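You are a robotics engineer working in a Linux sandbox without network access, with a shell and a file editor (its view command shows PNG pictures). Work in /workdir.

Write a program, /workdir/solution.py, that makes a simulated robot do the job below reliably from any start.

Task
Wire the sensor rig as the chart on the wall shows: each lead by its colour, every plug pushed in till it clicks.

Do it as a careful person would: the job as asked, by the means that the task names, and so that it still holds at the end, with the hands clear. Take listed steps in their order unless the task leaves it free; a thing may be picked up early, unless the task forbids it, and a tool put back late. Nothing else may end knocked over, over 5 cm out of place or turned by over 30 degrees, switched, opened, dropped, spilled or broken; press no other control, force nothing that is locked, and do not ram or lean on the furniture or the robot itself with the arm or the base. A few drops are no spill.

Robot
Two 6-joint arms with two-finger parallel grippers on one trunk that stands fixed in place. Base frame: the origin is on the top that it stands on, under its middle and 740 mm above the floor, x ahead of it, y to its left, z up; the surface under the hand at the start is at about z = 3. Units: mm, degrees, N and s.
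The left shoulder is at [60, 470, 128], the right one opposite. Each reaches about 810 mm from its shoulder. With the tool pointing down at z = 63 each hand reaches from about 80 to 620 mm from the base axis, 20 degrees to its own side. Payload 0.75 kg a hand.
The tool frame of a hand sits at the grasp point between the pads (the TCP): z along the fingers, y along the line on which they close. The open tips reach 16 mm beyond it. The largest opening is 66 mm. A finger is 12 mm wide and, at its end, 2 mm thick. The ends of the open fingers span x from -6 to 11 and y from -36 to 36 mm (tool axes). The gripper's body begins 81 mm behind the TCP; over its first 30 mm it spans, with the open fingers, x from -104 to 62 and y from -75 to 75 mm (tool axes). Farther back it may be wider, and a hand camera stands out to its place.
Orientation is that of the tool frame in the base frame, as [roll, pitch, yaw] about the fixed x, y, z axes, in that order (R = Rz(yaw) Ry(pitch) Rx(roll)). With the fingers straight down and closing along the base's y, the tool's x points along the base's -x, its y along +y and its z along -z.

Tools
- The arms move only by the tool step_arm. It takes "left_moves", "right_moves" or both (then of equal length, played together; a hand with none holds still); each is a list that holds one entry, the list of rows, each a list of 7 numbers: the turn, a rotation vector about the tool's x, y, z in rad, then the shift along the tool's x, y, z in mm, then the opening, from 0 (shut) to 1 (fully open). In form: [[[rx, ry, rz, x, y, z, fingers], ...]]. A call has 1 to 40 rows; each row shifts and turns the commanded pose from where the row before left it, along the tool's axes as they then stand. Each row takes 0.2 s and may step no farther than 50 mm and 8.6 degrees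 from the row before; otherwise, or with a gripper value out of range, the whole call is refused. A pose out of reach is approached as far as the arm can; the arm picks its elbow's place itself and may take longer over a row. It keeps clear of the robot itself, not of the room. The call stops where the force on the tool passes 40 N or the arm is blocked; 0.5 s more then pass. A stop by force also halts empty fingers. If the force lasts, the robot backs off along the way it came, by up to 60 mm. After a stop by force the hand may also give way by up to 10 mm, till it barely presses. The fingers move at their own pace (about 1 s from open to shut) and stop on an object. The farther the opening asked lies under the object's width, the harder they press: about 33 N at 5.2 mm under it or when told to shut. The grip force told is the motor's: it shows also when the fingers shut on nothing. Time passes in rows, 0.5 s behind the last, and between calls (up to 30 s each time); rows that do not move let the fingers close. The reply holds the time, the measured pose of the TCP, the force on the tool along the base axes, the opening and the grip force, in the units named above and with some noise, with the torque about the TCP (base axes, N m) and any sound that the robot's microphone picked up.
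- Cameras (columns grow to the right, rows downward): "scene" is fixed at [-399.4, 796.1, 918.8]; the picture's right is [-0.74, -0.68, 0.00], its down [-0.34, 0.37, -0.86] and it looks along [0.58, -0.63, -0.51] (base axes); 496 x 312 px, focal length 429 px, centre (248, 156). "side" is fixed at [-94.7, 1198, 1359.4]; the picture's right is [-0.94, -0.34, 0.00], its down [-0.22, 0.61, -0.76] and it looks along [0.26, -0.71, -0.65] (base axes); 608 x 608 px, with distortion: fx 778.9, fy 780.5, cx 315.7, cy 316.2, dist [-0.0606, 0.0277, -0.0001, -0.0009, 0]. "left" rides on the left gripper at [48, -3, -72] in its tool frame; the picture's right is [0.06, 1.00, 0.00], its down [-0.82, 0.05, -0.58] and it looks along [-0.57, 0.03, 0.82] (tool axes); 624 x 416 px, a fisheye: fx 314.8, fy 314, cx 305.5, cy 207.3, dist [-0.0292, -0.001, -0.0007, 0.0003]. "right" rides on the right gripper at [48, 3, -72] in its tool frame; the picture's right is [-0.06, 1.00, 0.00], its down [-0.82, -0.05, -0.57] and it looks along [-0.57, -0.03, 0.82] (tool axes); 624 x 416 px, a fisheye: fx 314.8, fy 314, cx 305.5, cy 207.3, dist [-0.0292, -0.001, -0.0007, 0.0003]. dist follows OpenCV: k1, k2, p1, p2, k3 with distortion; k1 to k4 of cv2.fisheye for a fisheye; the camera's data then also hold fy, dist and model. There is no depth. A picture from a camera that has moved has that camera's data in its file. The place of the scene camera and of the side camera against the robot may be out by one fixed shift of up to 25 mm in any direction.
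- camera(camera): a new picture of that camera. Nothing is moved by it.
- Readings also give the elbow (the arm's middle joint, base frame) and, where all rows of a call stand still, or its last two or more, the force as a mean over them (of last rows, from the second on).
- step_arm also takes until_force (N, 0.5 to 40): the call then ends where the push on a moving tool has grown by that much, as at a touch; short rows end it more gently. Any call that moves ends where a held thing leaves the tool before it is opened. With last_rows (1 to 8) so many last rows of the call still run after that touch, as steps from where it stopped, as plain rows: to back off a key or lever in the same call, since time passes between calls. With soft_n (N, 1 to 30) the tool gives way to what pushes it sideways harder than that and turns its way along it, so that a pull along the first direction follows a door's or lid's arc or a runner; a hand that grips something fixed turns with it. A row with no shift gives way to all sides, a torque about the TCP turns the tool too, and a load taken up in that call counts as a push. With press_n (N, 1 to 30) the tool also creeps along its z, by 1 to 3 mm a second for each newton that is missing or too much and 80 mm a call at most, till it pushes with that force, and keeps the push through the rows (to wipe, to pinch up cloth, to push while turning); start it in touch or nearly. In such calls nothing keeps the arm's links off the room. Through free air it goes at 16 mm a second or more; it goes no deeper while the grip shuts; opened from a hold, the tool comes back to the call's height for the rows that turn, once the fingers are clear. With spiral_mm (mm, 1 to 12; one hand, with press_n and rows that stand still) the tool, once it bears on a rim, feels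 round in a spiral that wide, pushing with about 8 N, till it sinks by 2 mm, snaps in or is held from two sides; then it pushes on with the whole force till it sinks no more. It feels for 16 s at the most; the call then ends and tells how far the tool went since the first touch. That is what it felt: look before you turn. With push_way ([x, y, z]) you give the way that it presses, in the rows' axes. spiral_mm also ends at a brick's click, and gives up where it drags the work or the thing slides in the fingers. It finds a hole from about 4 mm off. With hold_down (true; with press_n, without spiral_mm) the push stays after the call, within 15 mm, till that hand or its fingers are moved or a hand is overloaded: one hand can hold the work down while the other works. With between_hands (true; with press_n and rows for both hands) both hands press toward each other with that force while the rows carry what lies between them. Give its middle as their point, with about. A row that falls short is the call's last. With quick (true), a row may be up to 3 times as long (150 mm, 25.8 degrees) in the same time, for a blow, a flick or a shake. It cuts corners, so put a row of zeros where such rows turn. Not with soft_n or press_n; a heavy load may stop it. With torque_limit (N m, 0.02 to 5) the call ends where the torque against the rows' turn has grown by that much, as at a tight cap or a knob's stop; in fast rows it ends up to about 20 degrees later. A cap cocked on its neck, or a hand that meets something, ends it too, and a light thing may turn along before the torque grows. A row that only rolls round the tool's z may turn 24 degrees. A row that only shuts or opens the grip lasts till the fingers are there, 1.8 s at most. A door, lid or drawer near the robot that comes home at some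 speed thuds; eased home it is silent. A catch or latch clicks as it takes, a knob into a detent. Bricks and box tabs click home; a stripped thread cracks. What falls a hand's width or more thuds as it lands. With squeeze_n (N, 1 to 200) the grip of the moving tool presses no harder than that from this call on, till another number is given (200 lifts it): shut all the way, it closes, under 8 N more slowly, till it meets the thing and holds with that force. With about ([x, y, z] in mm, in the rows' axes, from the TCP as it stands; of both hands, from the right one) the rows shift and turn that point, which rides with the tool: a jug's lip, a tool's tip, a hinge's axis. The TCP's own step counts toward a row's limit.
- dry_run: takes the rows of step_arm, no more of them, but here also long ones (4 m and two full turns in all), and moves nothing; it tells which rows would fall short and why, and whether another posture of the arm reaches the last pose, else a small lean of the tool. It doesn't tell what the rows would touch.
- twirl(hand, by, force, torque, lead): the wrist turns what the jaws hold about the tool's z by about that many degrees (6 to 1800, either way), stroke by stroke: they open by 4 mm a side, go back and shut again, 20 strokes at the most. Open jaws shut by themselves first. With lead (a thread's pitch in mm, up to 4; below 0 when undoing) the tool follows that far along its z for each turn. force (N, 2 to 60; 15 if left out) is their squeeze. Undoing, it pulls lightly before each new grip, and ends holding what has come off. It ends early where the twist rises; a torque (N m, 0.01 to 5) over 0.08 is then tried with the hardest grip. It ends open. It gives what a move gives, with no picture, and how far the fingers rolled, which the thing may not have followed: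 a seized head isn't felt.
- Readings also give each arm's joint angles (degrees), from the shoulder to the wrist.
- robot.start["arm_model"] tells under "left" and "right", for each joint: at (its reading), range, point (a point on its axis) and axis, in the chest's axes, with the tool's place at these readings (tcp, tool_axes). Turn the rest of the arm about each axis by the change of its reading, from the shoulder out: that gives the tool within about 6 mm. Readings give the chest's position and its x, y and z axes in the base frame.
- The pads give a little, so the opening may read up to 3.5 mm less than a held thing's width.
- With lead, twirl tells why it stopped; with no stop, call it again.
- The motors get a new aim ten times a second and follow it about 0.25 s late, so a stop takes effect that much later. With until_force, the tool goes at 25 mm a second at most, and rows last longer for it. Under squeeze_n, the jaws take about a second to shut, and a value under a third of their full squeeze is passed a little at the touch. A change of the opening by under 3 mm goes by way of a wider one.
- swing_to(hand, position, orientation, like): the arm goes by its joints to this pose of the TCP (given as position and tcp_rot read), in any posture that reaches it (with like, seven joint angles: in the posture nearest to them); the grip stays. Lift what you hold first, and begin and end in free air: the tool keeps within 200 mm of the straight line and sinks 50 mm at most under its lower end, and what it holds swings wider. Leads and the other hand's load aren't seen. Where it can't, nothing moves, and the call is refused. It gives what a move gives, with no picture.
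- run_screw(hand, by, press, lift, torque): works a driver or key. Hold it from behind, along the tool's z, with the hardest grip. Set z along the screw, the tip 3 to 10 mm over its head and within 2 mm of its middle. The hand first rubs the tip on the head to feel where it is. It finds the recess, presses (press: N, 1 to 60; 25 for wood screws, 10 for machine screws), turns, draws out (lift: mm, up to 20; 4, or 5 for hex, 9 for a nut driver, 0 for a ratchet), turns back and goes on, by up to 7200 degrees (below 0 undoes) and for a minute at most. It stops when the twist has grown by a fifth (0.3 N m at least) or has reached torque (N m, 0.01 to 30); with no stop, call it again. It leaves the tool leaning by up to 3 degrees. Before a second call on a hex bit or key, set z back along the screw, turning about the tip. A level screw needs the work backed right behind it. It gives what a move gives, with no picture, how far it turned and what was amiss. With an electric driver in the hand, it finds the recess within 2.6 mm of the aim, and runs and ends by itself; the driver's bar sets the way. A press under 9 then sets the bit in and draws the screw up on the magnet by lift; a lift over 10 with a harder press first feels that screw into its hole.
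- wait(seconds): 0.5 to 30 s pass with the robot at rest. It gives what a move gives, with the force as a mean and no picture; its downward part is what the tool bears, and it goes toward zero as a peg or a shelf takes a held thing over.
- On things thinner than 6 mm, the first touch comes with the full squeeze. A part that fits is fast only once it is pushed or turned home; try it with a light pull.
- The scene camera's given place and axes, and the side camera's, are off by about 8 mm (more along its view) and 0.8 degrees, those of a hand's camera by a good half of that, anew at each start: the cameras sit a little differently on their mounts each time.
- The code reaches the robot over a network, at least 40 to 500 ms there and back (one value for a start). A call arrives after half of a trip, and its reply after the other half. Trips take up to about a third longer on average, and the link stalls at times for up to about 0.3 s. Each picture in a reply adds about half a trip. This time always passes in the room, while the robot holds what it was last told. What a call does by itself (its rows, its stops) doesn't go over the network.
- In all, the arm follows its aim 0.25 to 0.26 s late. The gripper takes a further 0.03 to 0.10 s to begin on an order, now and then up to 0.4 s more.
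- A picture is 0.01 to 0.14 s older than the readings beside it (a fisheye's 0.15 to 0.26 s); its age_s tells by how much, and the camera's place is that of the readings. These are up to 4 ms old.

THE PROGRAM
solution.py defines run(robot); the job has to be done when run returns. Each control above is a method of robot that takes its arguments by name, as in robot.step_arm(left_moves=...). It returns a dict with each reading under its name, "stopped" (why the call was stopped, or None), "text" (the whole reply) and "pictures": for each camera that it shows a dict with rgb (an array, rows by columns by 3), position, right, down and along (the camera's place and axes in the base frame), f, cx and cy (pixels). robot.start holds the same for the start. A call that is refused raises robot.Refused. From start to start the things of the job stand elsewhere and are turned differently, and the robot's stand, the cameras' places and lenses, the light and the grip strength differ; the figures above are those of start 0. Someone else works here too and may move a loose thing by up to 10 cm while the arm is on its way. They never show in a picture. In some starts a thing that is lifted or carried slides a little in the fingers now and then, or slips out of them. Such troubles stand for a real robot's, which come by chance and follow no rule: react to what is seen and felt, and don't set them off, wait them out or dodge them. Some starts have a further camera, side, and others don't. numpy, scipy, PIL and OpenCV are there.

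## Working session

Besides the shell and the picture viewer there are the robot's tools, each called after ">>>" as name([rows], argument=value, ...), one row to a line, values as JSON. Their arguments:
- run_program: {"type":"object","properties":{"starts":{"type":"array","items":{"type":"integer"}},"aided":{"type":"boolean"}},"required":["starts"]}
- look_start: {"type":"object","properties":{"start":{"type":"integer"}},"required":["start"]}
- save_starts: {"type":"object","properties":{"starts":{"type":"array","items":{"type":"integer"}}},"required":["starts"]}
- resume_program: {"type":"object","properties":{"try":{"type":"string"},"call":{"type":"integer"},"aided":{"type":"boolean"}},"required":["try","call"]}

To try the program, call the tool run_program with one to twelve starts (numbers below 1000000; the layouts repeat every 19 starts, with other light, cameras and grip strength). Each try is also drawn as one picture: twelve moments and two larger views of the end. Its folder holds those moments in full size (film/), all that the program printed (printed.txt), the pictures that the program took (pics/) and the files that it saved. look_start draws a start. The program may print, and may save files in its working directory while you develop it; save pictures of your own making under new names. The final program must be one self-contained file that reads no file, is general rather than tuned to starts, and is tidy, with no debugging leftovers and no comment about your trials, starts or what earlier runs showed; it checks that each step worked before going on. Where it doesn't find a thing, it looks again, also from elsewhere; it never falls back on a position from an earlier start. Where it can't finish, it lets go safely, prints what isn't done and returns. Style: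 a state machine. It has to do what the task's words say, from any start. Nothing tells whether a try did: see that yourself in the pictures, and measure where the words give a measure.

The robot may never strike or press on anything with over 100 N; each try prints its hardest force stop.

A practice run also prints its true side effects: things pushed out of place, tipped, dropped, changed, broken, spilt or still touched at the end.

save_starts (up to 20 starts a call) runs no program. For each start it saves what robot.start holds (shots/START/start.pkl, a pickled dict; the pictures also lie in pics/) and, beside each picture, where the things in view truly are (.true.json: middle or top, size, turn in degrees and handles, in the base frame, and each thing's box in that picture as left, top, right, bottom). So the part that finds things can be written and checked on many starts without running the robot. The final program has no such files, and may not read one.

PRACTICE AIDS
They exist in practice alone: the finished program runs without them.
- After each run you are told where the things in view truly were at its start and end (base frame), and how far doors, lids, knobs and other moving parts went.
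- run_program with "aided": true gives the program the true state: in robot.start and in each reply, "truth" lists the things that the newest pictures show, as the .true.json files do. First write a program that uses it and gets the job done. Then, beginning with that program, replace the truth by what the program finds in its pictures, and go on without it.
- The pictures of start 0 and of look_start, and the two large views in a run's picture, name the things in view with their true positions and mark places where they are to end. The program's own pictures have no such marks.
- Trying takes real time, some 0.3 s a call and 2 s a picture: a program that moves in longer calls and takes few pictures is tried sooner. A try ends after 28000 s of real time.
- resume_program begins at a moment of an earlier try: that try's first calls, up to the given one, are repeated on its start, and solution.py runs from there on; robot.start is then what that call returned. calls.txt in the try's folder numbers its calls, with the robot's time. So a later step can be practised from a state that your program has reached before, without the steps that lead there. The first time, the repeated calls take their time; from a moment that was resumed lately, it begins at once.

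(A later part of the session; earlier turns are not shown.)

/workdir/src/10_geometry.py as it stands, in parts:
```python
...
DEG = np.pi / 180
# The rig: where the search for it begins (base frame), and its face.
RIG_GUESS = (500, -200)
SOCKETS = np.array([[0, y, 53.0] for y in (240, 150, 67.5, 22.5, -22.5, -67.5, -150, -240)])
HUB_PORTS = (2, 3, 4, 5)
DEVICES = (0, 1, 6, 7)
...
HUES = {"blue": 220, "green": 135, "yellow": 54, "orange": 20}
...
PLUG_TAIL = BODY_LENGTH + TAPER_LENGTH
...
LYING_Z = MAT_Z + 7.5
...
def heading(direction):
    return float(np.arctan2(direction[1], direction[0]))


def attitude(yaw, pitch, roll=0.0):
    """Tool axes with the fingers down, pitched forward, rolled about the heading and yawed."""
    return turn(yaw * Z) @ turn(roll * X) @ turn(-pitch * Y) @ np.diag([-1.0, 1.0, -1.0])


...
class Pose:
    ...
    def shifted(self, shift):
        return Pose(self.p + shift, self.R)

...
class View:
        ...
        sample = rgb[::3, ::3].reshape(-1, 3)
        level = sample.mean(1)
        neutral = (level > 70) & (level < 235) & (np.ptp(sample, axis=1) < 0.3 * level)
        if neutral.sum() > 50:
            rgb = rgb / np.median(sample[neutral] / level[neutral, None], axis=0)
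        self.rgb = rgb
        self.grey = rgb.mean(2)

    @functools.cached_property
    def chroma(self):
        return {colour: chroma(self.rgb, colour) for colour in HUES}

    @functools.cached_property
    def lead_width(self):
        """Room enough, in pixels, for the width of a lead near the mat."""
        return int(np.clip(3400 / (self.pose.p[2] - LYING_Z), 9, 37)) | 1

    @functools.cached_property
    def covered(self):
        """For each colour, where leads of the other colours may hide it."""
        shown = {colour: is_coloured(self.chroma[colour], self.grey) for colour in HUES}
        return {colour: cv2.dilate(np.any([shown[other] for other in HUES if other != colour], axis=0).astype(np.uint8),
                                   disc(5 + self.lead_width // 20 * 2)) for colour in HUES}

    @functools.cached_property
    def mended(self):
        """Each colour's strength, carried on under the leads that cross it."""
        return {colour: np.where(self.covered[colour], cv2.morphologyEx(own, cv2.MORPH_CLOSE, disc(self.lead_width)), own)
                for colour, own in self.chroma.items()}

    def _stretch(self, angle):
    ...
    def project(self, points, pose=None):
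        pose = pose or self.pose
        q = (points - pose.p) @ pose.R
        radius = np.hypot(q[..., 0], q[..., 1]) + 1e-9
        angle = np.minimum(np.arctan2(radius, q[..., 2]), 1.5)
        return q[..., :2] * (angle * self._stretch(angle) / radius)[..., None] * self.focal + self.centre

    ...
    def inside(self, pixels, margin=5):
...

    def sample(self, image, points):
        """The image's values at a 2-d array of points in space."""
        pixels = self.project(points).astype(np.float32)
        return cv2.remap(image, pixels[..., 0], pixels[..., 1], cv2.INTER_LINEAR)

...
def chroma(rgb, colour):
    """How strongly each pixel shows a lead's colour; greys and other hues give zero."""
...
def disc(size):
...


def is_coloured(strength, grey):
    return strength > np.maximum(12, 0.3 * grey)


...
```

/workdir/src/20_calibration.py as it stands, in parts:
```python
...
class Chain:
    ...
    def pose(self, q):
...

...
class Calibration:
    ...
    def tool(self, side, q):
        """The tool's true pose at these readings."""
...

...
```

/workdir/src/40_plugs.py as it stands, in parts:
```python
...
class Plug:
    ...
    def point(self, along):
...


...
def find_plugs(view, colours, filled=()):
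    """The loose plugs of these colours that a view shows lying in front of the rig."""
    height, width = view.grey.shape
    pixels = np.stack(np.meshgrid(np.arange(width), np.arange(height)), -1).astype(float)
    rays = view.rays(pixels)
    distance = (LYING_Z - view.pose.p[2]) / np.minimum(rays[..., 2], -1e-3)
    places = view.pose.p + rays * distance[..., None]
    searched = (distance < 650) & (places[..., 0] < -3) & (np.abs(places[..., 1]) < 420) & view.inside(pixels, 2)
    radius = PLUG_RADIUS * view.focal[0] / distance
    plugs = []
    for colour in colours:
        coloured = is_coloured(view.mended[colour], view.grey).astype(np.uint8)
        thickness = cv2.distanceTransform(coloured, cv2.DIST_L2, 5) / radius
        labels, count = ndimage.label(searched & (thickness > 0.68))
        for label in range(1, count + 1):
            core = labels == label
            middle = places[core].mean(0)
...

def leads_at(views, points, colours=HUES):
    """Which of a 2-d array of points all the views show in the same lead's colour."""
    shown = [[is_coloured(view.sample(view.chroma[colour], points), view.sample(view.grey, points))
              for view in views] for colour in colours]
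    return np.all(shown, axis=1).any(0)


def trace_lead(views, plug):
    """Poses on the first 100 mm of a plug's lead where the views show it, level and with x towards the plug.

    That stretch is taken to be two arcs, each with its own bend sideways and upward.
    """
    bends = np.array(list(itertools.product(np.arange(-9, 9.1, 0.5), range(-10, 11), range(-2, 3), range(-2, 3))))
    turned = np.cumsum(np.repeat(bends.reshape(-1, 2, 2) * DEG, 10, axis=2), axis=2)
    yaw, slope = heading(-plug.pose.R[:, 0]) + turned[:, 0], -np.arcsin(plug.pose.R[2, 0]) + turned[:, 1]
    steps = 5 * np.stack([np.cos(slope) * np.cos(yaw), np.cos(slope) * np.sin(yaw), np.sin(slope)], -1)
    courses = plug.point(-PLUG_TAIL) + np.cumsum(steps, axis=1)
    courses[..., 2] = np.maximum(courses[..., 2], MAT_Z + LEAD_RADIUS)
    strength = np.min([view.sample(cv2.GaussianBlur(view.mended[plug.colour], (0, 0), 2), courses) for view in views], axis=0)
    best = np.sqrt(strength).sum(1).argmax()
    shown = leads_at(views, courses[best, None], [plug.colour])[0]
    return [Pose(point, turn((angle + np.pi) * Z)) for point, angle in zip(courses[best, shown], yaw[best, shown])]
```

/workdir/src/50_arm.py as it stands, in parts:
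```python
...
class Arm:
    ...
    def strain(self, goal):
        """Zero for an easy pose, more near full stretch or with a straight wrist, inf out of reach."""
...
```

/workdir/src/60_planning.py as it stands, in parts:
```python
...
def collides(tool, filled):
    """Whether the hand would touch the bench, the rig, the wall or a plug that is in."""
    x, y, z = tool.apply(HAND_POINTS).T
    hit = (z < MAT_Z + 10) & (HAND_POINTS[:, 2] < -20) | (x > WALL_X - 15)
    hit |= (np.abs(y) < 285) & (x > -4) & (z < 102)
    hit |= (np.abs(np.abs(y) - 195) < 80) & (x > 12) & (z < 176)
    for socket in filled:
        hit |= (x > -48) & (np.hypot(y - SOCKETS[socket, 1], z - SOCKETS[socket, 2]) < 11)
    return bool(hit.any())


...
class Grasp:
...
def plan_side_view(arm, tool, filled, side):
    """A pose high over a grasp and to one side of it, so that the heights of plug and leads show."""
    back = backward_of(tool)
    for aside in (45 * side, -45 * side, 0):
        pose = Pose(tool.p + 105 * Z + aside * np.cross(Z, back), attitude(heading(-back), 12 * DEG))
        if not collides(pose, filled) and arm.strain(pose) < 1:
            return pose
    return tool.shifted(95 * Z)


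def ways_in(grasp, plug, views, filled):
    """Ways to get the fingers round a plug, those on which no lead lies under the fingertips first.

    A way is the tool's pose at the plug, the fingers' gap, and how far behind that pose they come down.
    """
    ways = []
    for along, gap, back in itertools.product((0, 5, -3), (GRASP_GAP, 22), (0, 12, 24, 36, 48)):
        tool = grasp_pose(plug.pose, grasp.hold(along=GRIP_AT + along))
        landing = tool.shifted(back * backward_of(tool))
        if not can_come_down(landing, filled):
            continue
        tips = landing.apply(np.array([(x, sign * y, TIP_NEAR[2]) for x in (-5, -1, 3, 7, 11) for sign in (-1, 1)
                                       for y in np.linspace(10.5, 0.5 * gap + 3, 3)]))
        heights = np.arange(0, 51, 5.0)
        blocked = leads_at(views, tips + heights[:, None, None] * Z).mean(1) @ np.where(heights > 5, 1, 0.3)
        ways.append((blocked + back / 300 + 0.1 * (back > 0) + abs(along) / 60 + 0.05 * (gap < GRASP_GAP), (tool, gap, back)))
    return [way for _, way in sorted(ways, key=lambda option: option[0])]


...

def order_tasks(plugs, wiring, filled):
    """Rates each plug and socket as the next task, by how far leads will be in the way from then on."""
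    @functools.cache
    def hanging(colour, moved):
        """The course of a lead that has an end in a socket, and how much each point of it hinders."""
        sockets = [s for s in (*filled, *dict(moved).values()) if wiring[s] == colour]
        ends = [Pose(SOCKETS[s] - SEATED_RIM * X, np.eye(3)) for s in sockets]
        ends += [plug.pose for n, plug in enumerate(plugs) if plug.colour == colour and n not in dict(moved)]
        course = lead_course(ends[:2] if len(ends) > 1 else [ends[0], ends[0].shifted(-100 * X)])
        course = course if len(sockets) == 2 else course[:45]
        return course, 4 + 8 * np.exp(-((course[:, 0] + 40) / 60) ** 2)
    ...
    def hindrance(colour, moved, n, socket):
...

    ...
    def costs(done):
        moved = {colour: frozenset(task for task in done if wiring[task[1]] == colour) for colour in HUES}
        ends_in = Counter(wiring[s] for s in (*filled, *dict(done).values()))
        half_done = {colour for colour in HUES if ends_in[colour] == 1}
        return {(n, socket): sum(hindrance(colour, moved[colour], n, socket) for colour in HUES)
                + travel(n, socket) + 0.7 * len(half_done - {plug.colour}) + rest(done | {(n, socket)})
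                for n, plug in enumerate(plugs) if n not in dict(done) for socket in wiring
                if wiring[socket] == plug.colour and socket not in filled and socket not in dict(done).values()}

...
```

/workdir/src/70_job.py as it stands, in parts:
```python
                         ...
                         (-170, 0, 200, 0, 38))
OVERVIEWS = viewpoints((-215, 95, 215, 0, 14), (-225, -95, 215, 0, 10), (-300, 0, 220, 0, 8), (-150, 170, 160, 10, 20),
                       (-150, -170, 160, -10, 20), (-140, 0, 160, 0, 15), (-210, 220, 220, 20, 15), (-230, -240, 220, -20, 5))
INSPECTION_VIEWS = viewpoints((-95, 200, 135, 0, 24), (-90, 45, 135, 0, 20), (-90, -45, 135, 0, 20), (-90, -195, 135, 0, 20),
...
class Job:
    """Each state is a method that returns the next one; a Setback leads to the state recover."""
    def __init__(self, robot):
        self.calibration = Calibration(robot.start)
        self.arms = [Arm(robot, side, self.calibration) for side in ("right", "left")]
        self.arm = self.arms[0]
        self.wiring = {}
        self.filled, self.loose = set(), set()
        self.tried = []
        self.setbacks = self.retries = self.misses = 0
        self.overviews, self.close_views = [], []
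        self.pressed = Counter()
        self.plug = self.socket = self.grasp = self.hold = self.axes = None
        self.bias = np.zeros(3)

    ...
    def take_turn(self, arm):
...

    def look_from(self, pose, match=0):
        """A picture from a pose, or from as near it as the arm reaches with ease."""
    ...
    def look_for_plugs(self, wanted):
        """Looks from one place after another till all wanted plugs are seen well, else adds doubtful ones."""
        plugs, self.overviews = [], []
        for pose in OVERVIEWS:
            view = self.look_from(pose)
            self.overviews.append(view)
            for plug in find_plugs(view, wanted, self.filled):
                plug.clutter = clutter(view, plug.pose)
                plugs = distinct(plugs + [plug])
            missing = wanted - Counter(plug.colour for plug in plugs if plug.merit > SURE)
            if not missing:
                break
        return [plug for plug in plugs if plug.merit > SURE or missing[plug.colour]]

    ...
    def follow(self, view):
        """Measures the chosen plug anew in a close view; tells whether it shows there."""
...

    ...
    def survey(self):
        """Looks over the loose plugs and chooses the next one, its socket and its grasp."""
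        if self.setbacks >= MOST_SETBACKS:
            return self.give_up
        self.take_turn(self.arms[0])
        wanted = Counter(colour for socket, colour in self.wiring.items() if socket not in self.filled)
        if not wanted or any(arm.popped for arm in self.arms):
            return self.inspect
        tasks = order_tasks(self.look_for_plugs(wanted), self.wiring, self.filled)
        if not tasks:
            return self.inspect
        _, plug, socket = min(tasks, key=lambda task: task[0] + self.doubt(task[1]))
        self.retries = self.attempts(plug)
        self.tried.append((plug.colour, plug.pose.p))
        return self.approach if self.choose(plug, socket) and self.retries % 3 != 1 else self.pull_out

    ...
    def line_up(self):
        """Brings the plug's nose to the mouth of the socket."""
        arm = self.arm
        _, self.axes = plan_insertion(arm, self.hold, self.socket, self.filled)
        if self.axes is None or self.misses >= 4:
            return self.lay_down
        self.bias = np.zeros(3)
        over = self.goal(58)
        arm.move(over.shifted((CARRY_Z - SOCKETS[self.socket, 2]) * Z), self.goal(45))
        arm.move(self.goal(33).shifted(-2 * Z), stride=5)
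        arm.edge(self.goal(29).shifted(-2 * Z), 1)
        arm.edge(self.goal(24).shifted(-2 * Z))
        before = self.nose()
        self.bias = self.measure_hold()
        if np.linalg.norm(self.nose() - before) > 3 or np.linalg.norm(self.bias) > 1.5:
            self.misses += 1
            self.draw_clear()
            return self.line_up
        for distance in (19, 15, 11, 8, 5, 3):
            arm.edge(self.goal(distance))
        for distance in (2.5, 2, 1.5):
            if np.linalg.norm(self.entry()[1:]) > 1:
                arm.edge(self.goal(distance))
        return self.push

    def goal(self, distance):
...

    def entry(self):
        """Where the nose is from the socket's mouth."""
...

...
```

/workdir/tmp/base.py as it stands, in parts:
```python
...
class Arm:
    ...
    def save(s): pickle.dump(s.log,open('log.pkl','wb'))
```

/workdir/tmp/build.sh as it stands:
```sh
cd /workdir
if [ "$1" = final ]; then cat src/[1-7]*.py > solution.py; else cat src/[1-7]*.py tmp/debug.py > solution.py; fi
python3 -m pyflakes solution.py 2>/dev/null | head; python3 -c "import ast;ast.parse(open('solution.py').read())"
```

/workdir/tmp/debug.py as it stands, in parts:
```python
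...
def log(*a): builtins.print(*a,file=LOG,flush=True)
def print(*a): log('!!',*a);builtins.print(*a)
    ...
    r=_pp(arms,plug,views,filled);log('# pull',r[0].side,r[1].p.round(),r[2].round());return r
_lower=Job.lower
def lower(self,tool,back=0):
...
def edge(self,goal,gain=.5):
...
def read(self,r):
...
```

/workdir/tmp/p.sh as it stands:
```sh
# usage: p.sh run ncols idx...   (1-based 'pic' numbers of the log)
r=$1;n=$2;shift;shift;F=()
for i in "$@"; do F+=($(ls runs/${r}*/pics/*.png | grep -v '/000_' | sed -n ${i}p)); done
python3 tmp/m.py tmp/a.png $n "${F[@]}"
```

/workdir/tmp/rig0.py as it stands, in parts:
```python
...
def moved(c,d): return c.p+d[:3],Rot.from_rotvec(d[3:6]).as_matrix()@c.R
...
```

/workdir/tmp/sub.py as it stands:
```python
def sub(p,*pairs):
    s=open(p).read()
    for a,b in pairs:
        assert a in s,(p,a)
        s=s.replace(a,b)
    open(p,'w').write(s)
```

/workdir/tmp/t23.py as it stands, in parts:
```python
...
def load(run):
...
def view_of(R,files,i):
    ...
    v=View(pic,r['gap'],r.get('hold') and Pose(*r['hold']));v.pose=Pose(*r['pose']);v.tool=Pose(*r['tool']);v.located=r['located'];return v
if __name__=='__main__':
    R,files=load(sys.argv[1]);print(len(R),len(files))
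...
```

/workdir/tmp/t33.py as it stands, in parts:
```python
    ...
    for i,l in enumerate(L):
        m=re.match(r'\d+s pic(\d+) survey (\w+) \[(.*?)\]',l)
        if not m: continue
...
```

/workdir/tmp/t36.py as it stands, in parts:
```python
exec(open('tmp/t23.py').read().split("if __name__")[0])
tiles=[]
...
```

View /workdir/tmp/a.png

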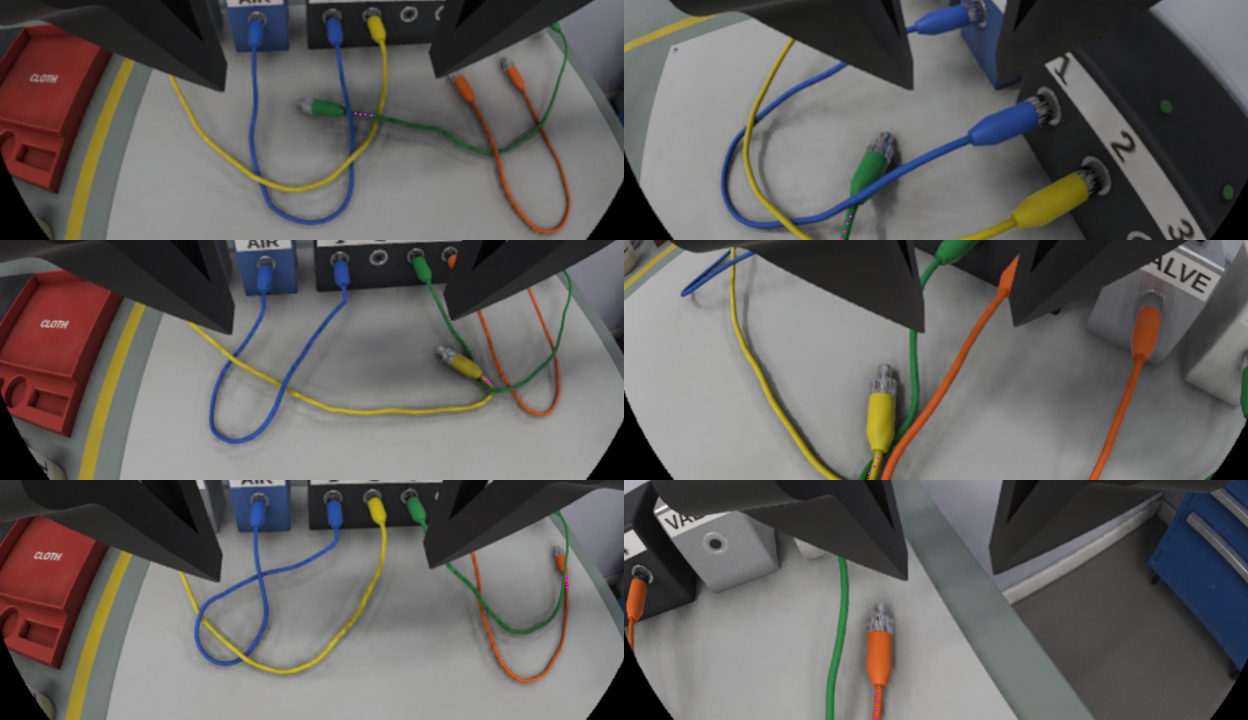

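```bash
cd /workdir && python3 - <<'E'
exec(open('tmp/sub.py').read())
sub('src/10_geometry.py',('''    def sample(self, image, points):
        """The image's values at a 2-d array of points in space."""
        pixels = self.project(points).astype(np.float32)
        return cv2.remap(image, pixels[..., 0], pixels[..., 1], cv2.INTER_LINEAR)''','''    def sample(self, image, points, outside=0):
        """The image's values at a 2-d array of points in space."""
        pixels = self.project(points).astype(np.float32)
        return cv2.remap(image, pixels[..., 0], pixels[..., 1], cv2.INTER_LINEAR, borderValue=outside)'''))
sub('src/40_plugs.py',('''def leads_at(views, points, colours=HUES):
    """Which of a 2-d array of points all the views show in the same lead's colour."""
    shown = [[is_coloured(view.sample(view.chroma[colour], points), view.sample''','''def leads_at(views, points, colours=HUES, unseen=False):
    """Which of a 2-d array of points all the views show in the same lead's colour.

    unseen is what a view says of points outside its picture.
    """
    shown = [[is_coloured(view.sample(view.chroma[colour], points, 255 * unseen), view.sample'''))
sub('src/60_planning.py',('blocked = leads_at(views, tips + heights[:, None, None] * Z).mean(1)','blocked = leads_at(views, tips + heights[:, None, None] * Z, unseen=True).mean(1)'),
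('Pose(tool.p + 105 * Z + aside * np.cross(Z, back), attitude(heading(-back), 12 * DEG))','Pose(tool.p + 110 * Z + 25 * back + aside * np.cross(Z, back), attitude(heading(-back), 8 * DEG))'))
sub('src/70_job.py',('''        arm.edge(self.goal(24).shifted(-2 * Z))
''','''        for distance in (25, 24, 23):
            arm.edge(self.goal(distance).shifted(-2 * Z))
            if self.entry()[2] < 1.5:
                break
'''))
E
bash tmp/build.sh
```

```text
(no output)
```

>>> run_program(starts=[35,25,30])

```text
start 35: the program ran to its end; ended at 975 s after 720 calls; force stops 0; side effects: none; picture: runs/021_start35/film.png
truly, at the start (base frame, mm): yellow lead middle [195.0, -129.0, 6.0]; yellow plug middle [309.0, -74.0, 11.0], turned -83.0 degrees; yellow plug middle [318.0, -157.0, 11.0], turned -83.0 degrees; blue lead middle [290.0, -112.0, 8.0]; blue plug middle [382.0, -38.0, 11.0], turned -62.0 degrees; blue plug middle [422.0, -112.0, 11.0], turned -62.0 degrees; orange lead middle [263.0, -333.0, 6.0]; orange plug middle [379.0, -282.0, 11.0], turned -86.0 degrees; orange plug middle [385.0, -366.0, 11.0], turned -86.0 degrees; green lead middle [214.0, -281.0, 8.0]; green plug middle [336.0, -247.0, 11.0], turned -94.0 degrees; green plug middle [331.0, -330.0, 11.0], turned -94.0 degrees; black loupe middle [210.0, 410.0, 20.0], turned -90.0 degrees; red caddy middle [400.0, 290.0, 15.0], turned -90.0 degrees; orange oilstone middle [200.0, 338.0, 13.0], turned 0.0 degrees; marking blue tin middle [210.0, 255.0, 16.0], turned -90.0 degrees
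truly, at the end (base frame, mm): yellow lead middle [356.0, -69.0, 29.0]; yellow plug middle [461.0, 40.0, 53.0], turned -89.0 degrees; yellow plug middle [461.0, -178.0, 53.0], turned -89.0 degrees; blue lead middle [366.0, 34.0, 19.0]; blue plug middle [489.0, 108.0, 8.0], turned -57.0 degrees; blue plug middle [461.0, -50.0, 53.0], turned -90.0 degrees; orange lead middle [345.0, -317.0, 30.0]; orange plug middle [461.0, -268.0, 53.0], turned -90.0 degrees; orange plug middle [461.0, -350.0, 53.0], turned -89.0 degrees; green lead middle [354.0, -330.0, 36.0]; green plug middle [461.0, -223.0, 53.0], turned -89.0 degrees; green plug middle [461.0, -440.0, 54.0], turned -91.0 degrees; black loupe middle [210.0, 410.0, 20.0], turned -90.0 degrees; red caddy middle [400.0, 290.0, 15.0], turned -90.0 degrees; orange oilstone middle [200.0, 338.0, 13.0], turned 0.0 degrees; marking blue tin middle [210.0, 255.0, 16.0], turned -90.0 degrees
pull_out: a pose is out of reach
pull_out: a pose is out of reach
pull_out: a pose is out of reach
pull_out: a pose is out of reach
pull_out: a pose is out of reach
pull_out: a pose is out of reach
pull_out: a pose is out of reach
pull_out: a pose is out of reach
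pull_out: a pose is out of reach
pull_out: a pose is out of reach
pull_out: a pose is out of reach
pull_out: a pose is out of reach
pull_out: a pose is out of reach
pull_out: a pose is out of reach
pull_out: a pose is out of reach
pull_out: a pose is out of reach
pull_out: a pose is out of reach
pull_out: a pose is out of reach
pull_out: a pose is out of reach
pull_out: a pose is out of reach
pull_out: a pose is out of reach
pull_out: a pose is out of reach
pull_out: a pose is out of reach
pull_out: a pose is out of reach
pull_out: a pose is out of reach
Not plugged in: hub port 1

start 25: the program ran to its end; ended at 536 s after 419 calls; force stops 0; side effects: none; picture: runs/021_start25/film.png
truly, at the start (base frame, mm): yellow lead middle [168.0, -228.0, 6.0]; yellow plug middle [288.0, -186.0, 11.0], turned -90.0 degrees; yellow plug middle [288.0, -269.0, 11.0], turned -90.0 degrees; blue lead middle [288.0, -15.0, 6.0]; blue plug middle [412.0, -37.0, 11.0], turned -120.0 degrees; blue plug middle [371.0, -110.0, 11.0], turned -120.0 degrees; orange lead middle [285.0, -323.0, 7.0]; orange plug middle [401.0, -272.0, 11.0], turned -85.0 degrees; orange plug middle [408.0, -356.0, 11.0], turned -85.0 degrees; green lead middle [240.0, -265.0, 7.0]; green plug middle [361.0, -226.0, 11.0], turned -92.0 degrees; green plug middle [358.0, -311.0, 11.0], turned -92.0 degrees; small oiler middle [210.0, 180.0, 59.0], turned -90.0 degrees; marking blue tin middle [210.0, 255.0, 16.0], turned -90.0 degrees; red caddy middle [400.0, 290.0, 15.0], turned -90.0 degrees; orange oilstone middle [200.0, 338.0, 13.0], turned 0.0 degrees
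truly, at the end (base frame, mm): yellow lead middle [356.0, -74.0, 28.0]; yellow plug middle [461.0, 39.0, 53.0], turned -88.0 degrees; yellow plug middle [461.0, -177.0, 52.0], turned -90.0 degrees; blue lead middle [386.0, -154.0, 46.0]; blue plug middle [461.0, -50.0, 53.0], turned -89.0 degrees; blue plug middle [461.0, -134.0, 53.0], turned -86.0 degrees; orange lead middle [345.0, -312.0, 31.0]; orange plug middle [461.0, -267.0, 54.0], turned -89.0 degrees; orange plug middle [461.0, -350.0, 54.0], turned -90.0 degrees; green lead middle [354.0, -329.0, 34.0]; green plug middle [460.0, -222.0, 54.0], turned -89.0 degrees; green plug middle [461.0, -440.0, 54.0], turned -91.0 degrees; black loupe middle [210.0, 410.0, 20.0], turned -90.0 degrees; orange oilstone middle [200.0, 338.0, 13.0], turned 0.0 degrees; red caddy middle [400.0, 290.0, 15.0], turned -90.0 degrees; marking blue tin middle [210.0, 255.0, 16.0], turned -90.0 degrees
The rig is wired as the chart shows.

start 30: the program ran to its end; ended at 682 s after 387 calls; force stops 0; side effects: none; picture: runs/021_start30/film.png
truly, at the start (base frame, mm): yellow lead middle [171.0, -213.0, 6.0]; yellow plug middle [260.0, -116.0, 11.0], turned -63.0 degrees; yellow plug middle [281.0, -184.0, 11.0], turned -45.0 degrees; blue lead middle [275.0, -62.0, 6.0]; blue plug middle [382.0, -1.0, 11.0], turned -75.0 degrees; blue plug middle [404.0, -82.0, 11.0], turned -75.0 degrees; orange lead middle [285.0, -364.0, 8.0]; orange plug middle [409.0, -368.0, 11.0], turned -108.0 degrees; orange plug middle [383.0, -448.0, 11.0], turned -112.0 degrees; green lead middle [257.0, -280.0, 9.0]; green plug middle [378.0, -225.0, 11.0], turned -83.0 degrees; green plug middle [374.0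, -307.0, 11.0], turned -81.0 degrees; red caddy middle [400.0, 290.0, 15.0], turned -90.0 degrees; black loupe middle [210.0, 410.0, 20.0], turned -90.0 degrees; orange oilstone middle [200.0, 338.0, 13.0], turned 0.0 degrees; marking blue tin middle [210.0, 255.0, 16.0], turned -90.0 degrees
truly, at the end (base frame, mm): yellow lead middle [372.0, -102.0, 39.0]; yellow plug middle [461.0, 40.0, 53.0], turned -90.0 degrees; yellow plug middle [461.0, -178.0, 54.0], turned -90.0 degrees; blue lead middle [346.0, -81.0, 28.0]; blue plug middle [461.0, -50.0, 52.0], turned -90.0 degrees; blue plug middle [461.0, -132.0, 54.0], turned -90.0 degrees; orange lead middle [344.0, -308.0, 30.0]; orange plug middle [461.0, -268.0, 53.0], turned -89.0 degrees; orange plug middle [460.0, -350.0, 53.0], turned -90.0 degrees; green lead middle [360.0, -309.0, 39.0]; green plug middle [461.0, -222.0, 52.0], turned -92.0 degrees; green plug middle [461.0, -439.0, 53.0], turned -91.0 degrees; red caddy middle [400.0, 290.0, 15.0], turned -90.0 degrees; black loupe middle [210.0, 410.0, 20.0], turned -90.0 degrees; orange oilstone middle [200.0, 338.0, 13.0], turned 0.0 degrees; marking blue tin middle [210.0, 255.0, 16.0], turned -90.0 degrees
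The rig is wired as the chart shows.
```

```bash
cd /workdir; python3 tmp/s.py 021 | cut -c1-200 | awk '/^==/{n=0} n++<14'
```

```text
== runs/021_start25
 find_rig pic5 read_chart pic6
pic7 b(-102,87) h-29>2 r c0.0 f0.96 g14.0 P[10.1 -1.1 0.7]F18
pic12 b(-58,162) h-16>1 r c0.0 f0.93 g13.2 P[10.4 -0.6 0.4]F16
pic17 y(-184,14) h-0>0 r c0.9 f0.94 g14.2 L[-1.7, -2.3, -1.5] P[9.8 -1.1 0.6]F18
pic22 y(-178,-57) h-69>3 r c0.0 f0.93 g13.4 P[10.2 -0.8 1.6]F18
pic31 o(-64,-156) h5>6 r c0.7 f0.94 g14.0 P[9.5 -0.2 3.]F20
pic40 o(-71,-66) h-2>5 r c0.0 f0.94 g13.4 P[10.3 0. 4.2]F28
pic49 g(-109,-121) h-30>7 r c0.0 f0.96 g13.4 P[10.6 -0.3 3.1]F26
pic54 g(-79,98) h62>4 r c0.0 f0.85 g13.1 L[-50.4, -0.5, 27.8] P[11.6 -0.7 2.3]F20
pic59 survey 1:0.8 0:0.4 2:-0.7 4:-0.1 3:-1.2 4:-0.3 3:-2.5 5:0.4 7:0.1 6:0.6 2:-1.0 1:1.2 0:0.8 inspect press_home
pic65 survey 1:1.5 0:0.5 2:-0.6 4:-0.1 3:-0.5 4:-0.1 3:-1.8 5:0.1 7:0.0 6:0.4 inspect <The rig is wired as the chart shows.>
== runs/021_start30
 find_rig pic5 read_chart pic8
pic10 o(-63,-170) h-18>5 r c0.0 f0.96 g13.5 P[10.1 -0.7 2.6]F20
pic16 b(-68,120) h15>2 r c0.0 f0.94 g14.1 P[10.7 -0.5 3.4]F20
pic22 b(-91,204) h19>1 r c0.0 f0.92 g13.0 P[9.6 -0.8 0.7]F16
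pic28 g(-95,-24) h7>4 r c0.0 f0.95 g13.2 P[8.9 -0.3 2.]F20
pic34 o(-91,-254) h-28>6 r c0.0 f0.94 g13.0 P[10.1 -0.2 2.9]F23
pic40 g(-78,-118) h0>7 r c0.0 f0.95 g14.0 P[10.1 0.1 4.4]F20
pic46 y(-136,-35) h61>3 r c0.0 f0.89 g13.6 P[10.4 -0.4 3.8]F18
pic52 y(-213,88) h26>0 r c1.0 f0.94 g13.7 P[9.9 -1. 1.9]F16
pic56 survey 1:0.7 0:0.5 2:0.3 4:-1.9 3:0.4 4:-1.6 3:None 5:-0.3 7:0.3 6:-0.7 inspect press_home
pic61 survey 1:0.5 0:0.5 2:0.2 4:-0.4 3:0.3 4:-0.9 3:None 5:-0.2 7:0.2 6:-0.7 inspect <The rig is wired as the chart shows.>
== runs/021_start35
 find_rig pic5 read_chart pic6
pic7 g(-136,-48) h-4>4 r c0.0 f0.94 g14.2 P[9. 0.1 2.2]F20
pic12 g(-141,-135) h-18>7 r c0.0 f0.94 g12.9 P[10.1 -0.4 3.2]F23
pic17 y(-154,43) h7>3 r c0.0 f0.81 g12.9 P[9.4 -0.7 1.6]F20
pic22 y(-113,125) h46>0 r c0.8 f0.79 g13.3 P[9.3 0. 0.5]F16
pic34 o(-87,-166) h4>6 r p27 r0 b0 c0.8 f0.96 g13.7 P[9. -0.4 3.1]F20
pic46 o(-93,-78) h0>5 r c0.0 f0.94 g13.2 P[8.6 0.3 1.5]F20
pic58 b(-22,151) h23>1 r c0.0 f0.90 <# back 48 gap 26 err [-0.7  0.2 -0.6]> g13.3 P[9.4 -0.3 0.9]F18
pic69 b(12,310) h0>2 n no grasp pull_out <pull_out: a pose is out of reach> recover let_go
pic76 b(12,310) h0>2 n no grasp pull_out <pull_out: a pose is out of reach> recover let_go
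pic83 b(12,311) h0>2 n no grasp pull_out <pull_out: a pose is out of reach> recover let_go
pic90 b(12,310) h0>2 n no grasp pull_out <pull_out: a pose is out of reach> recover let_go
pic97 b(13,310) h0>2 n no grasp pull_out <pull_out: a pose is out of reach> recover let_go
```

```bash
cd /workdir && bash tmp/p.sh 021_start35 3 22 27 30 57 66 69; python3 -c "
from PIL import Image
a=Image.open('tmp/a.png');a.resize((a.width*3//4,a.height*3//4),Image.LANCZOS).save('tmp/a1.png')"; bash tmp/p.sh 021_start25 2 54 59; sed -n '/pic54/,/pic59/p' runs/021_start25/log.txt | cut -c1-200
```

```text
427s pic54 survey green [-78.8  98.2  10.3] h62 -> 4 right p32 r0 b0 c0.0
433s pic56 approach [-82.7  95.6  13.9] tilt -17 fit 0.85 clutter 0.00
444s pic57 take gap 13.1 hold [-13.2  -0.1  24.1]
453s pic58 line_up entry [-50.4  -0.5  27.8] bias [0.  0.  0.2] hold [-14.2  -0.5  22.1] pitch 17 roll 0 F 26
465s pic59 line_up entry [-2.9  0.7  0.4] bias [ 0.  -0.2  0.1] hold [-14.6  -0.5  22.4] pitch 8 roll 0 F 26
```

View /workdir/tmp/a1.png

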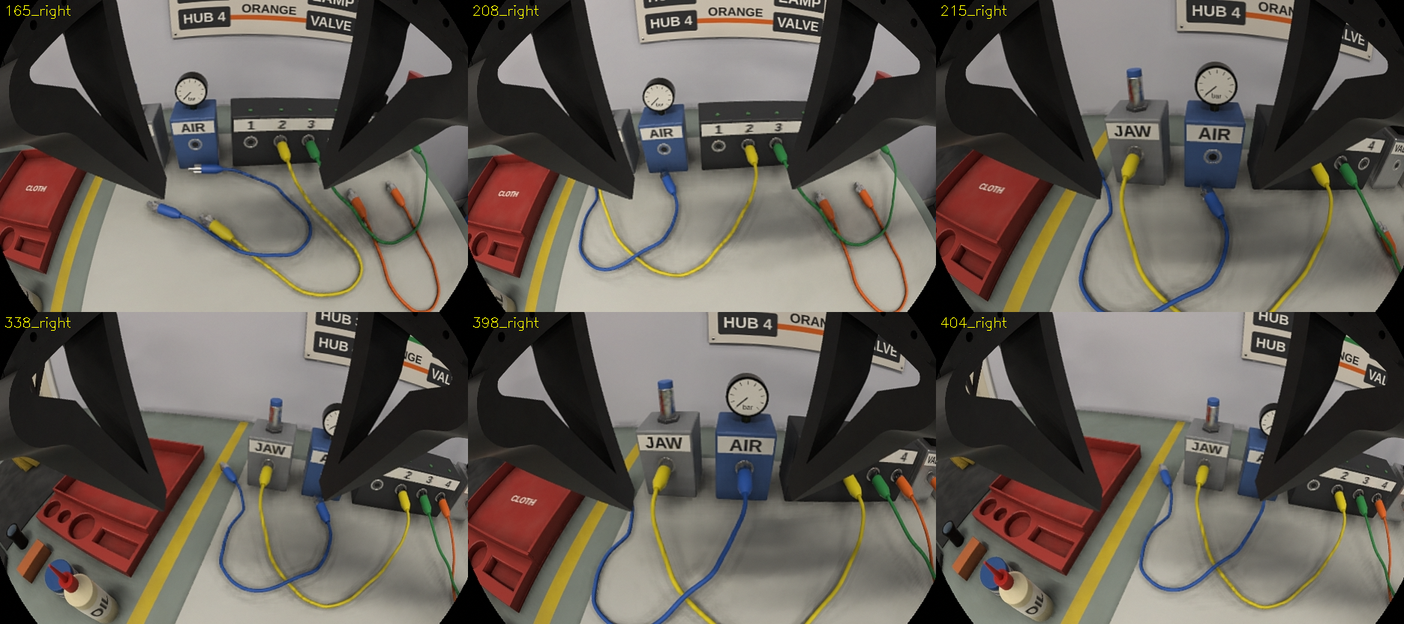

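View /workdir/runs/021_start35/film.png

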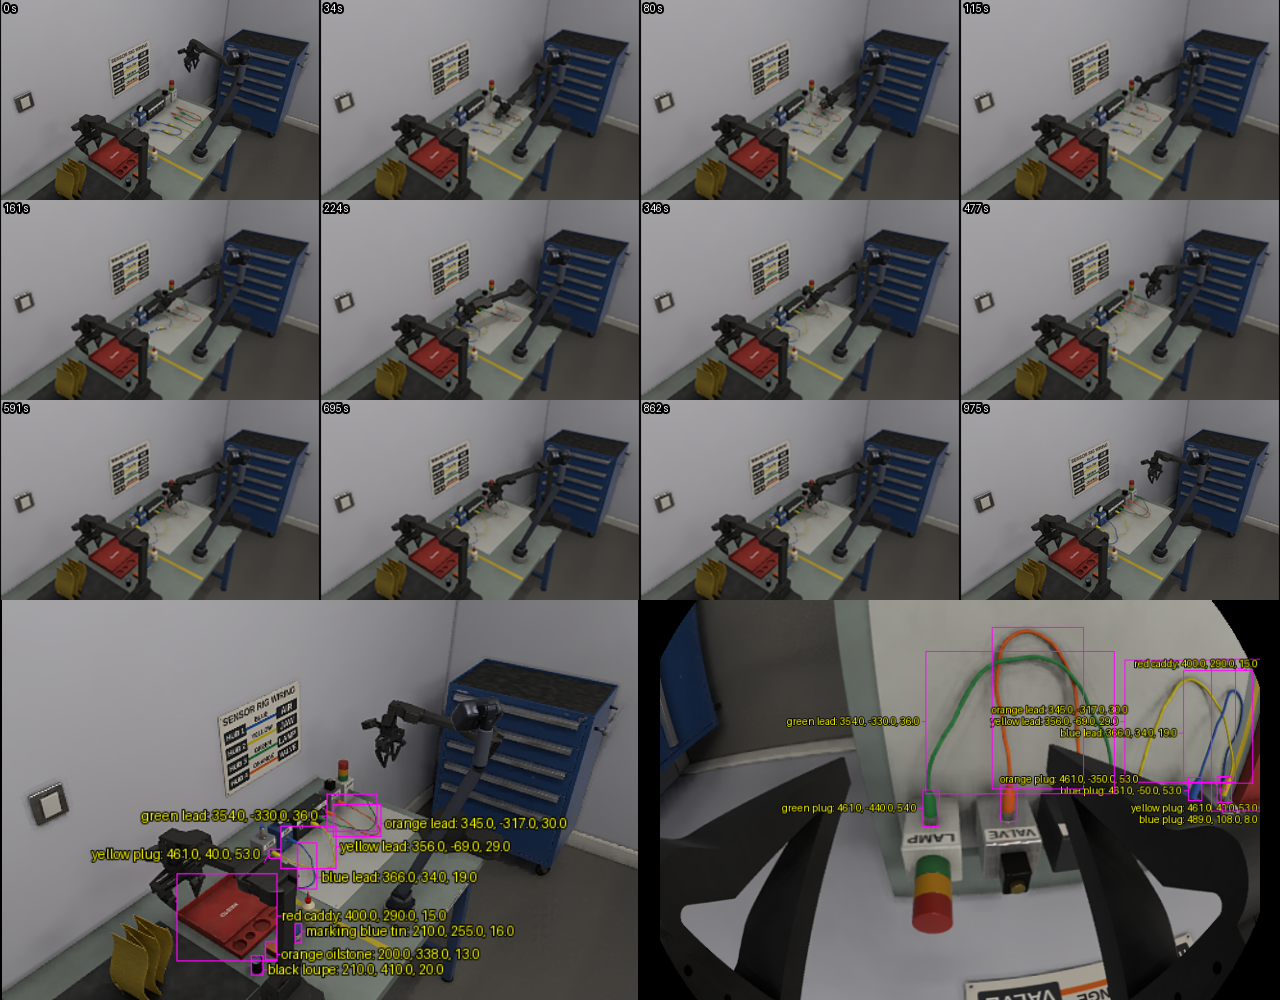

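```bash
cd /workdir && python3 - <<'E'
exec(open('tmp/sub.py').read())
sub('src/10_geometry.py',('''    @functools.cached_property
    def lead_width(self):''','''    @functools.cached_property
    def coloured(self):
        return {colour: is_coloured(self.chroma[colour], self.grey) for colour in HUES}

    @functools.cached_property
    def ground(self):
        """Where each pixel's ray comes down to the height of a lying plug; far off if it never does."""
        height, width = self.grey.shape
        pixels = np.stack(np.meshgrid(np.arange(width), np.arange(height)), -1).astype(float)
        rays = self.rays(pixels)
        fall = np.where(self.inside(pixels, 2), np.minimum(rays[..., 2], -1e-3), -1e-3)
        return self.pose.p + rays * ((LYING_Z - self.pose.p[2]) / fall)[..., None]

    @functools.cached_property
    def lead_width(self):'''),
('''        shown = {colour: is_coloured(self.chroma[colour], self.grey) for colour in HUES}
        return {colour: cv2.dilate(np.any([shown[other] for other in HUES if other != colour], axis=0).astype(np.uint8),
                                   disc(5 + self.lead_width // 20 * 2)) for colour in HUES}
''','''        others = {colour: np.any([self.coloured[other] for other in HUES if other != colour], axis=0) for colour in HUES}
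        return {colour: widened(others[colour], 5 + self.lead_width // 20 * 2) for colour in HUES}
'''),
('''def is_coloured(''','''def widened(mask, size):
    return cv2.dilate(mask.astype(np.uint8), disc(size))


def is_coloured('''))
sub('src/40_plugs.py',('''    height, width = view.grey.shape
    pixels = np.stack(np.meshgrid(np.arange(width), np.arange(height)), -1).astype(float)
    rays = view.rays(pixels)
    distance = (LYING_Z - view.pose.p[2]) / np.minimum(rays[..., 2], -1e-3)
    places = view.pose.p + rays * distance[..., None]
    searched = (distance < 650) & (places[..., 0] < -3) & (np.abs(places[..., 1]) < 420) & view.inside(pixels, 2)
''','''    places = view.ground
    distance, aside = np.linalg.norm(places - view.pose.p, axis=2), np.abs(places[..., 1])
    searched = (distance < 650) & (aside < 420) & (places[..., 0] < np.where(aside > RIG_EDGE, 60, -3))
'''),
('def trace_lead(','''def find_crossings(view, colours):
    """Pairs of a lower and an upper lead: the upper one cuts the lower one's picture in two."""
    on_mat = (np.abs(view.ground[..., 0] + 250) < 235) & (np.abs(view.ground[..., 1]) < RIG_EDGE)
    crossings = set()
    for lower in colours:
        labels, _ = ndimage.label(view.coloured[lower])
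        pieces = np.flatnonzero(np.bincount(labels.ravel())[1:] > 40) + 1
        between = sum(widened(labels == piece, view.lead_width) for piece in pieces) > 1
        crossings |= {(lower, upper) for upper in colours
                      if upper != lower and np.sum(between & on_mat & view.coloured[upper]) > 3}
    return crossings


def trace_lead('''))
sub('src/10_geometry.py',('RIG_GUESS = (500, -200)\n','RIG_GUESS = (500, -200)\nRIG_EDGE = 285.0\n'))
E
cat > tmp/t37.py <<'E'
exec(open('tmp/t23.py').read().split("if __name__")[0])
import re
tiles=[]
for run in sorted(glob.glob('runs/016*')+glob.glob('runs/017*')+glob.glob('runs/019*')):
    R,files=load(run);L=open(run+'/log.txt').read()
    n0=int(re.search(r'pic(\d+) read_chart',L)[1]);n=int(re.search(r'pic(\d+) survey',L)[1])
    out=[]
    for k in [1]+list(range(n0,n)):
        v=view_of(R,files,k);out.append(' '.join(sorted(a[0]+'<'+b[0] for a,b in find_crossings(v,HUES))))
    print(run[5:],out)
    v=view_of(R,files,n0);im=np.ascontiguousarray(np.clip(v.rgb,0,255).astype(np.uint8)[::-1,::-1][216:,170:]);cv2.putText(im,run[14:]+' '+out[1],(5,15),0,.5,(255,0,255));tiles.append(im)
tiles=tiles[:18]
Image.fromarray(np.vstack([np.hstack(tiles[i:i+3]) for i in range(0,len(tiles),3)])).save('tmp/a.png')
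E
python3 tmp/t37.py
```

```text
016_start1 ['', '']
016_start12 ['y<g', 'o<y y<g', 'y<g', 'o<y y<g']
016_start14 ['o<g o<y', 'o<g o<y', 'o<g o<y']
016_start2 ['', 'g<y', 'b<y g<y']
016_start3 ['o<g', 'o<g']
016_start5 ['', '']
017_start23 ['', '']
017_start25 ['', 'g<o']
017_start26 ['g<o', 'g<o', 'g<o']
017_start27 ['g<o', 'g<o', 'g<o']
017_start29 ['', '', '']
017_start30 ['', '', '']
019_start25 ['', '']
019_start30 ['', '', '']
019_start32 ['', '']
019_start34 ['', '', 'b<y']
019_start35 ['', '']
019_start36 ['', '']
019_start37 ['', '']
```

View /workdir/tmp/a.png

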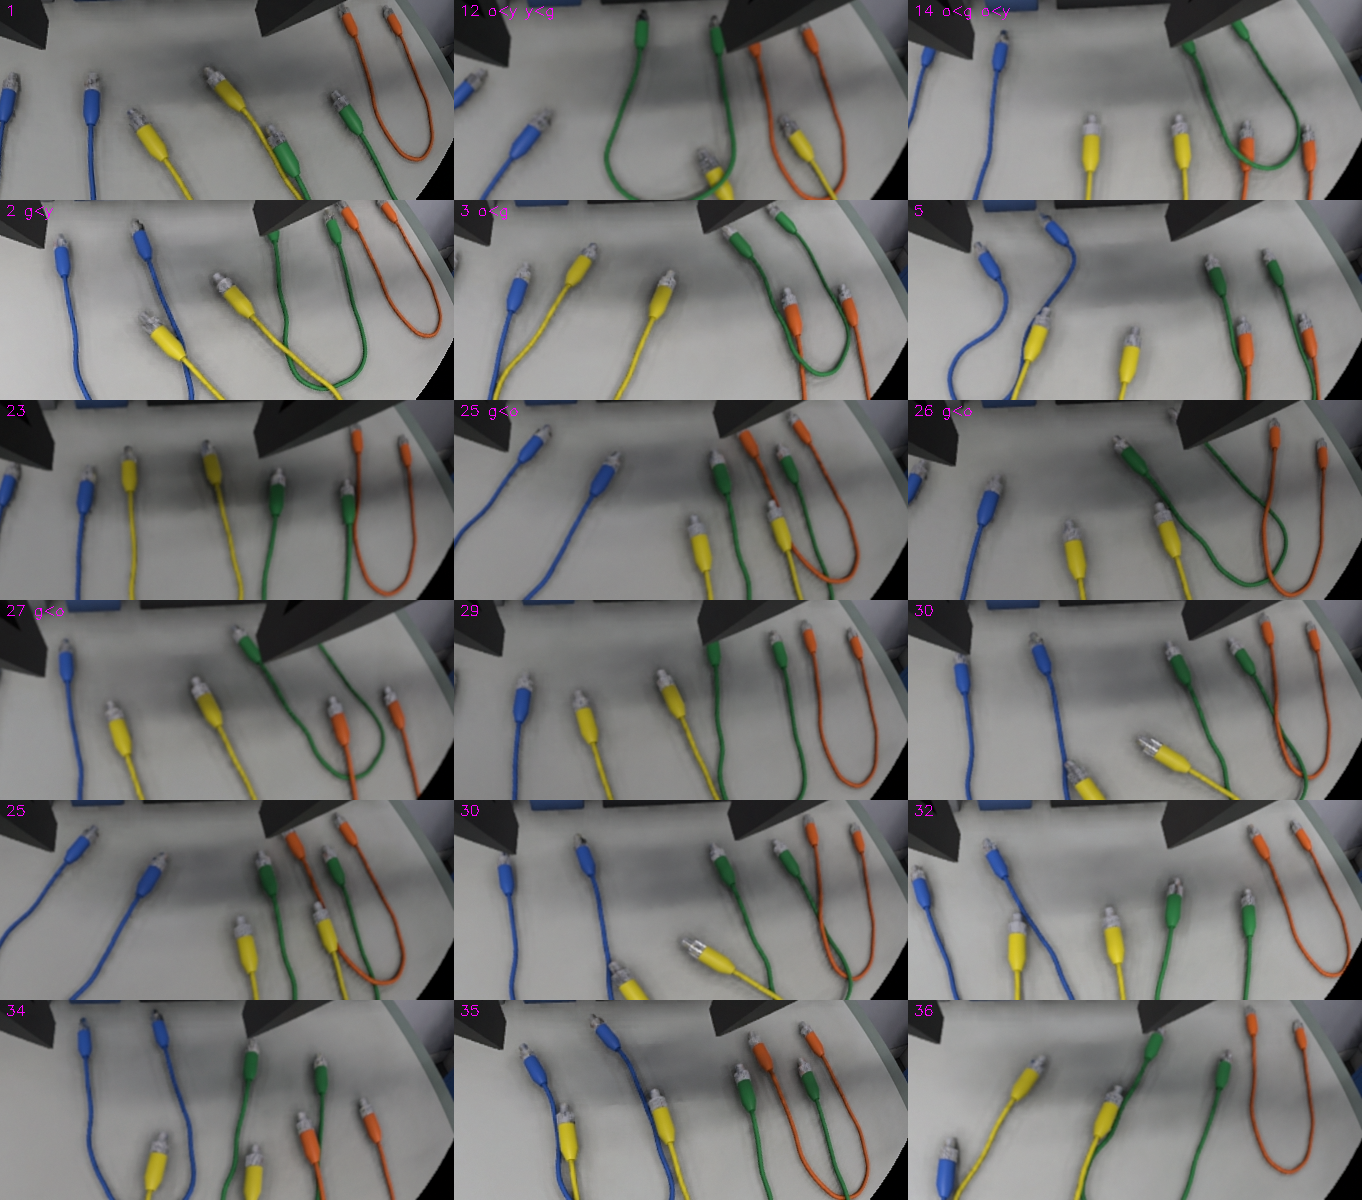

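```bash
cd /workdir && python3 - <<'E'
exec(open('tmp/sub.py').read())
sub('src/40_plugs.py',('''        between = sum(widened(labels == piece, view.lead_width) for piece in pieces) > 1
        crossings |= {(lower, upper) for upper in colours
                      if upper != lower and np.sum(between & on_mat & view.coloured[upper]) > 3}
''','''        between = sum(widened(labels == piece, view.lead_width + 8) for piece in pieces) > 1
        crossings |= {(lower, upper) for upper in colours
                      if upper != lower and np.sum(between & on_mat & ndimage.binary_opening(view.coloured[upper])) > 5}
'''))
sub('src/60_planning.py',('''def order_tasks(plugs, wiring, filled):
    """Rates each plug and socket as the next task, by how far leads will be in the way from then on."""
''','''def order_tasks(plugs, wiring, filled, crossings):
    """Rates each plug and socket as the next task, by how far leads will be in the way from then on.

    A lead under a loose one should wait, or it carries that one off.
    """
'''),
('''        return {(n, socket): sum(hindrance(colour, moved[colour], n, socket) for colour in HUES)
''','''        buried = {lower for lower, upper in crossings if ends_in[upper] < 2}
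        return {(n, socket): sum(hindrance(colour, moved[colour], n, socket) for colour in HUES) + 9 * (plug.colour in buried)
'''),
('''    hit |= (np.abs(y) < 285) & (x > -4) & (z < 102)
''','''    hit |= (np.abs(y) < RIG_EDGE) & (x > -4) & (z < 102)
    hit |= (y > RIG_EDGE + 65) & (z < np.where(x < -200, 130, 45))
'''),
('"""Whether the hand would touch the bench, the rig, the wall or a plug that is in."""','"""Whether the hand would touch the bench, the rig, the tools beside it, the wall or a plug that is in."""'))
sub('src/70_job.py',('''(-225, -95, 215, 0, 10), (-300, 0, 220, 0, 8), (-150, 170, 160, 10, 20),
                       (-150, -170, 160, -10, 20), (-140, 0, 160, 0, 15), (-210, 220, 220, 20, 15), (-230, -240, 220, -20, 5))''',
'''(-215, -95, 215, 0, 12), (-290, -120, 200, 0, 8), (-290, 100, 200, 0, 8),
                       (-150, 170, 160, 10, 20), (-210, 220, 220, 20, 15), (-140, 0, 160, 0, 15),
                       (-150, -170, 160, -10, 20), (-230, -240, 220, -20, 5))'''),
('''            if not missing:
                break
''','''            if not missing and (len(wanted) == 1 or len(self.overviews) >= 4):
                break
'''),
('''        tasks = order_tasks(self.look_for_plugs(wanted), self.wiring, self.filled)
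''','''        plugs = self.look_for_plugs(wanted)
        crossings = set().union(*(find_crossings(view, wanted) for view in self.overviews))
        tasks = order_tasks(plugs, self.wiring, self.filled, crossings)
'''),
('''        self.close_views = []
        for aside in (40, -40):
            self.follow(self.look_from(Pose(self.plug.point(-PLUG_TAIL) + (-75, aside, 135), attitude(0, 15 * DEG))))
''','''        over = Pose(self.plug.point(-PLUG_TAIL) + (-75, 0, 135), attitude(0, 15 * DEG))
        self.take_turn(min(self.arms, key=lambda arm: arm.strain(over) + 2 * (not arm.calibrated)))
        self.close_views = []
        for aside in (40, -40):
            self.follow(self.look_from(over.shifted(aside * Y)))
'''))
sub('tmp/debug.py',('_lower=Job.lower','''_ot=order_tasks
def order_tasks(plugs,wiring,filled,crossings):
    if crossings: log('#',' '.join(sorted(a[0]+'<'+b[0] for a,b in crossings)))
    return _ot(plugs,wiring,filled,crossings)
_lower=Job.lower'''))
E
python3 tmp/t37.py; bash tmp/build.sh
```

```text
016_start1 ['', '']
016_start12 ['y<g', 'o<y y<g', 'y<g', 'o<y y<g']
016_start14 ['o<g', 'o<g o<y', 'o<g']
016_start2 ['b<y g<y', 'b<y g<y', 'b<y g<y']
016_start3 ['o<g', 'o<g']
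016_start5 ['', '']
017_start23 ['', '']
017_start25 ['', 'g<o']
017_start26 ['g<o', 'g<o', 'g<o']
017_start27 ['g<o', 'g<o', 'g<o']
017_start29 ['', '', '']
017_start30 ['g<o', 'o<g', 'g<o']
019_start25 ['', 'g<o']
019_start30 ['g<o', 'o<g', 'g<o']
019_start32 ['', '']
019_start34 ['', '', 'b<y']
019_start35 ['b<y', '']
019_start36 ['', '']
019_start37 ['', '']
```

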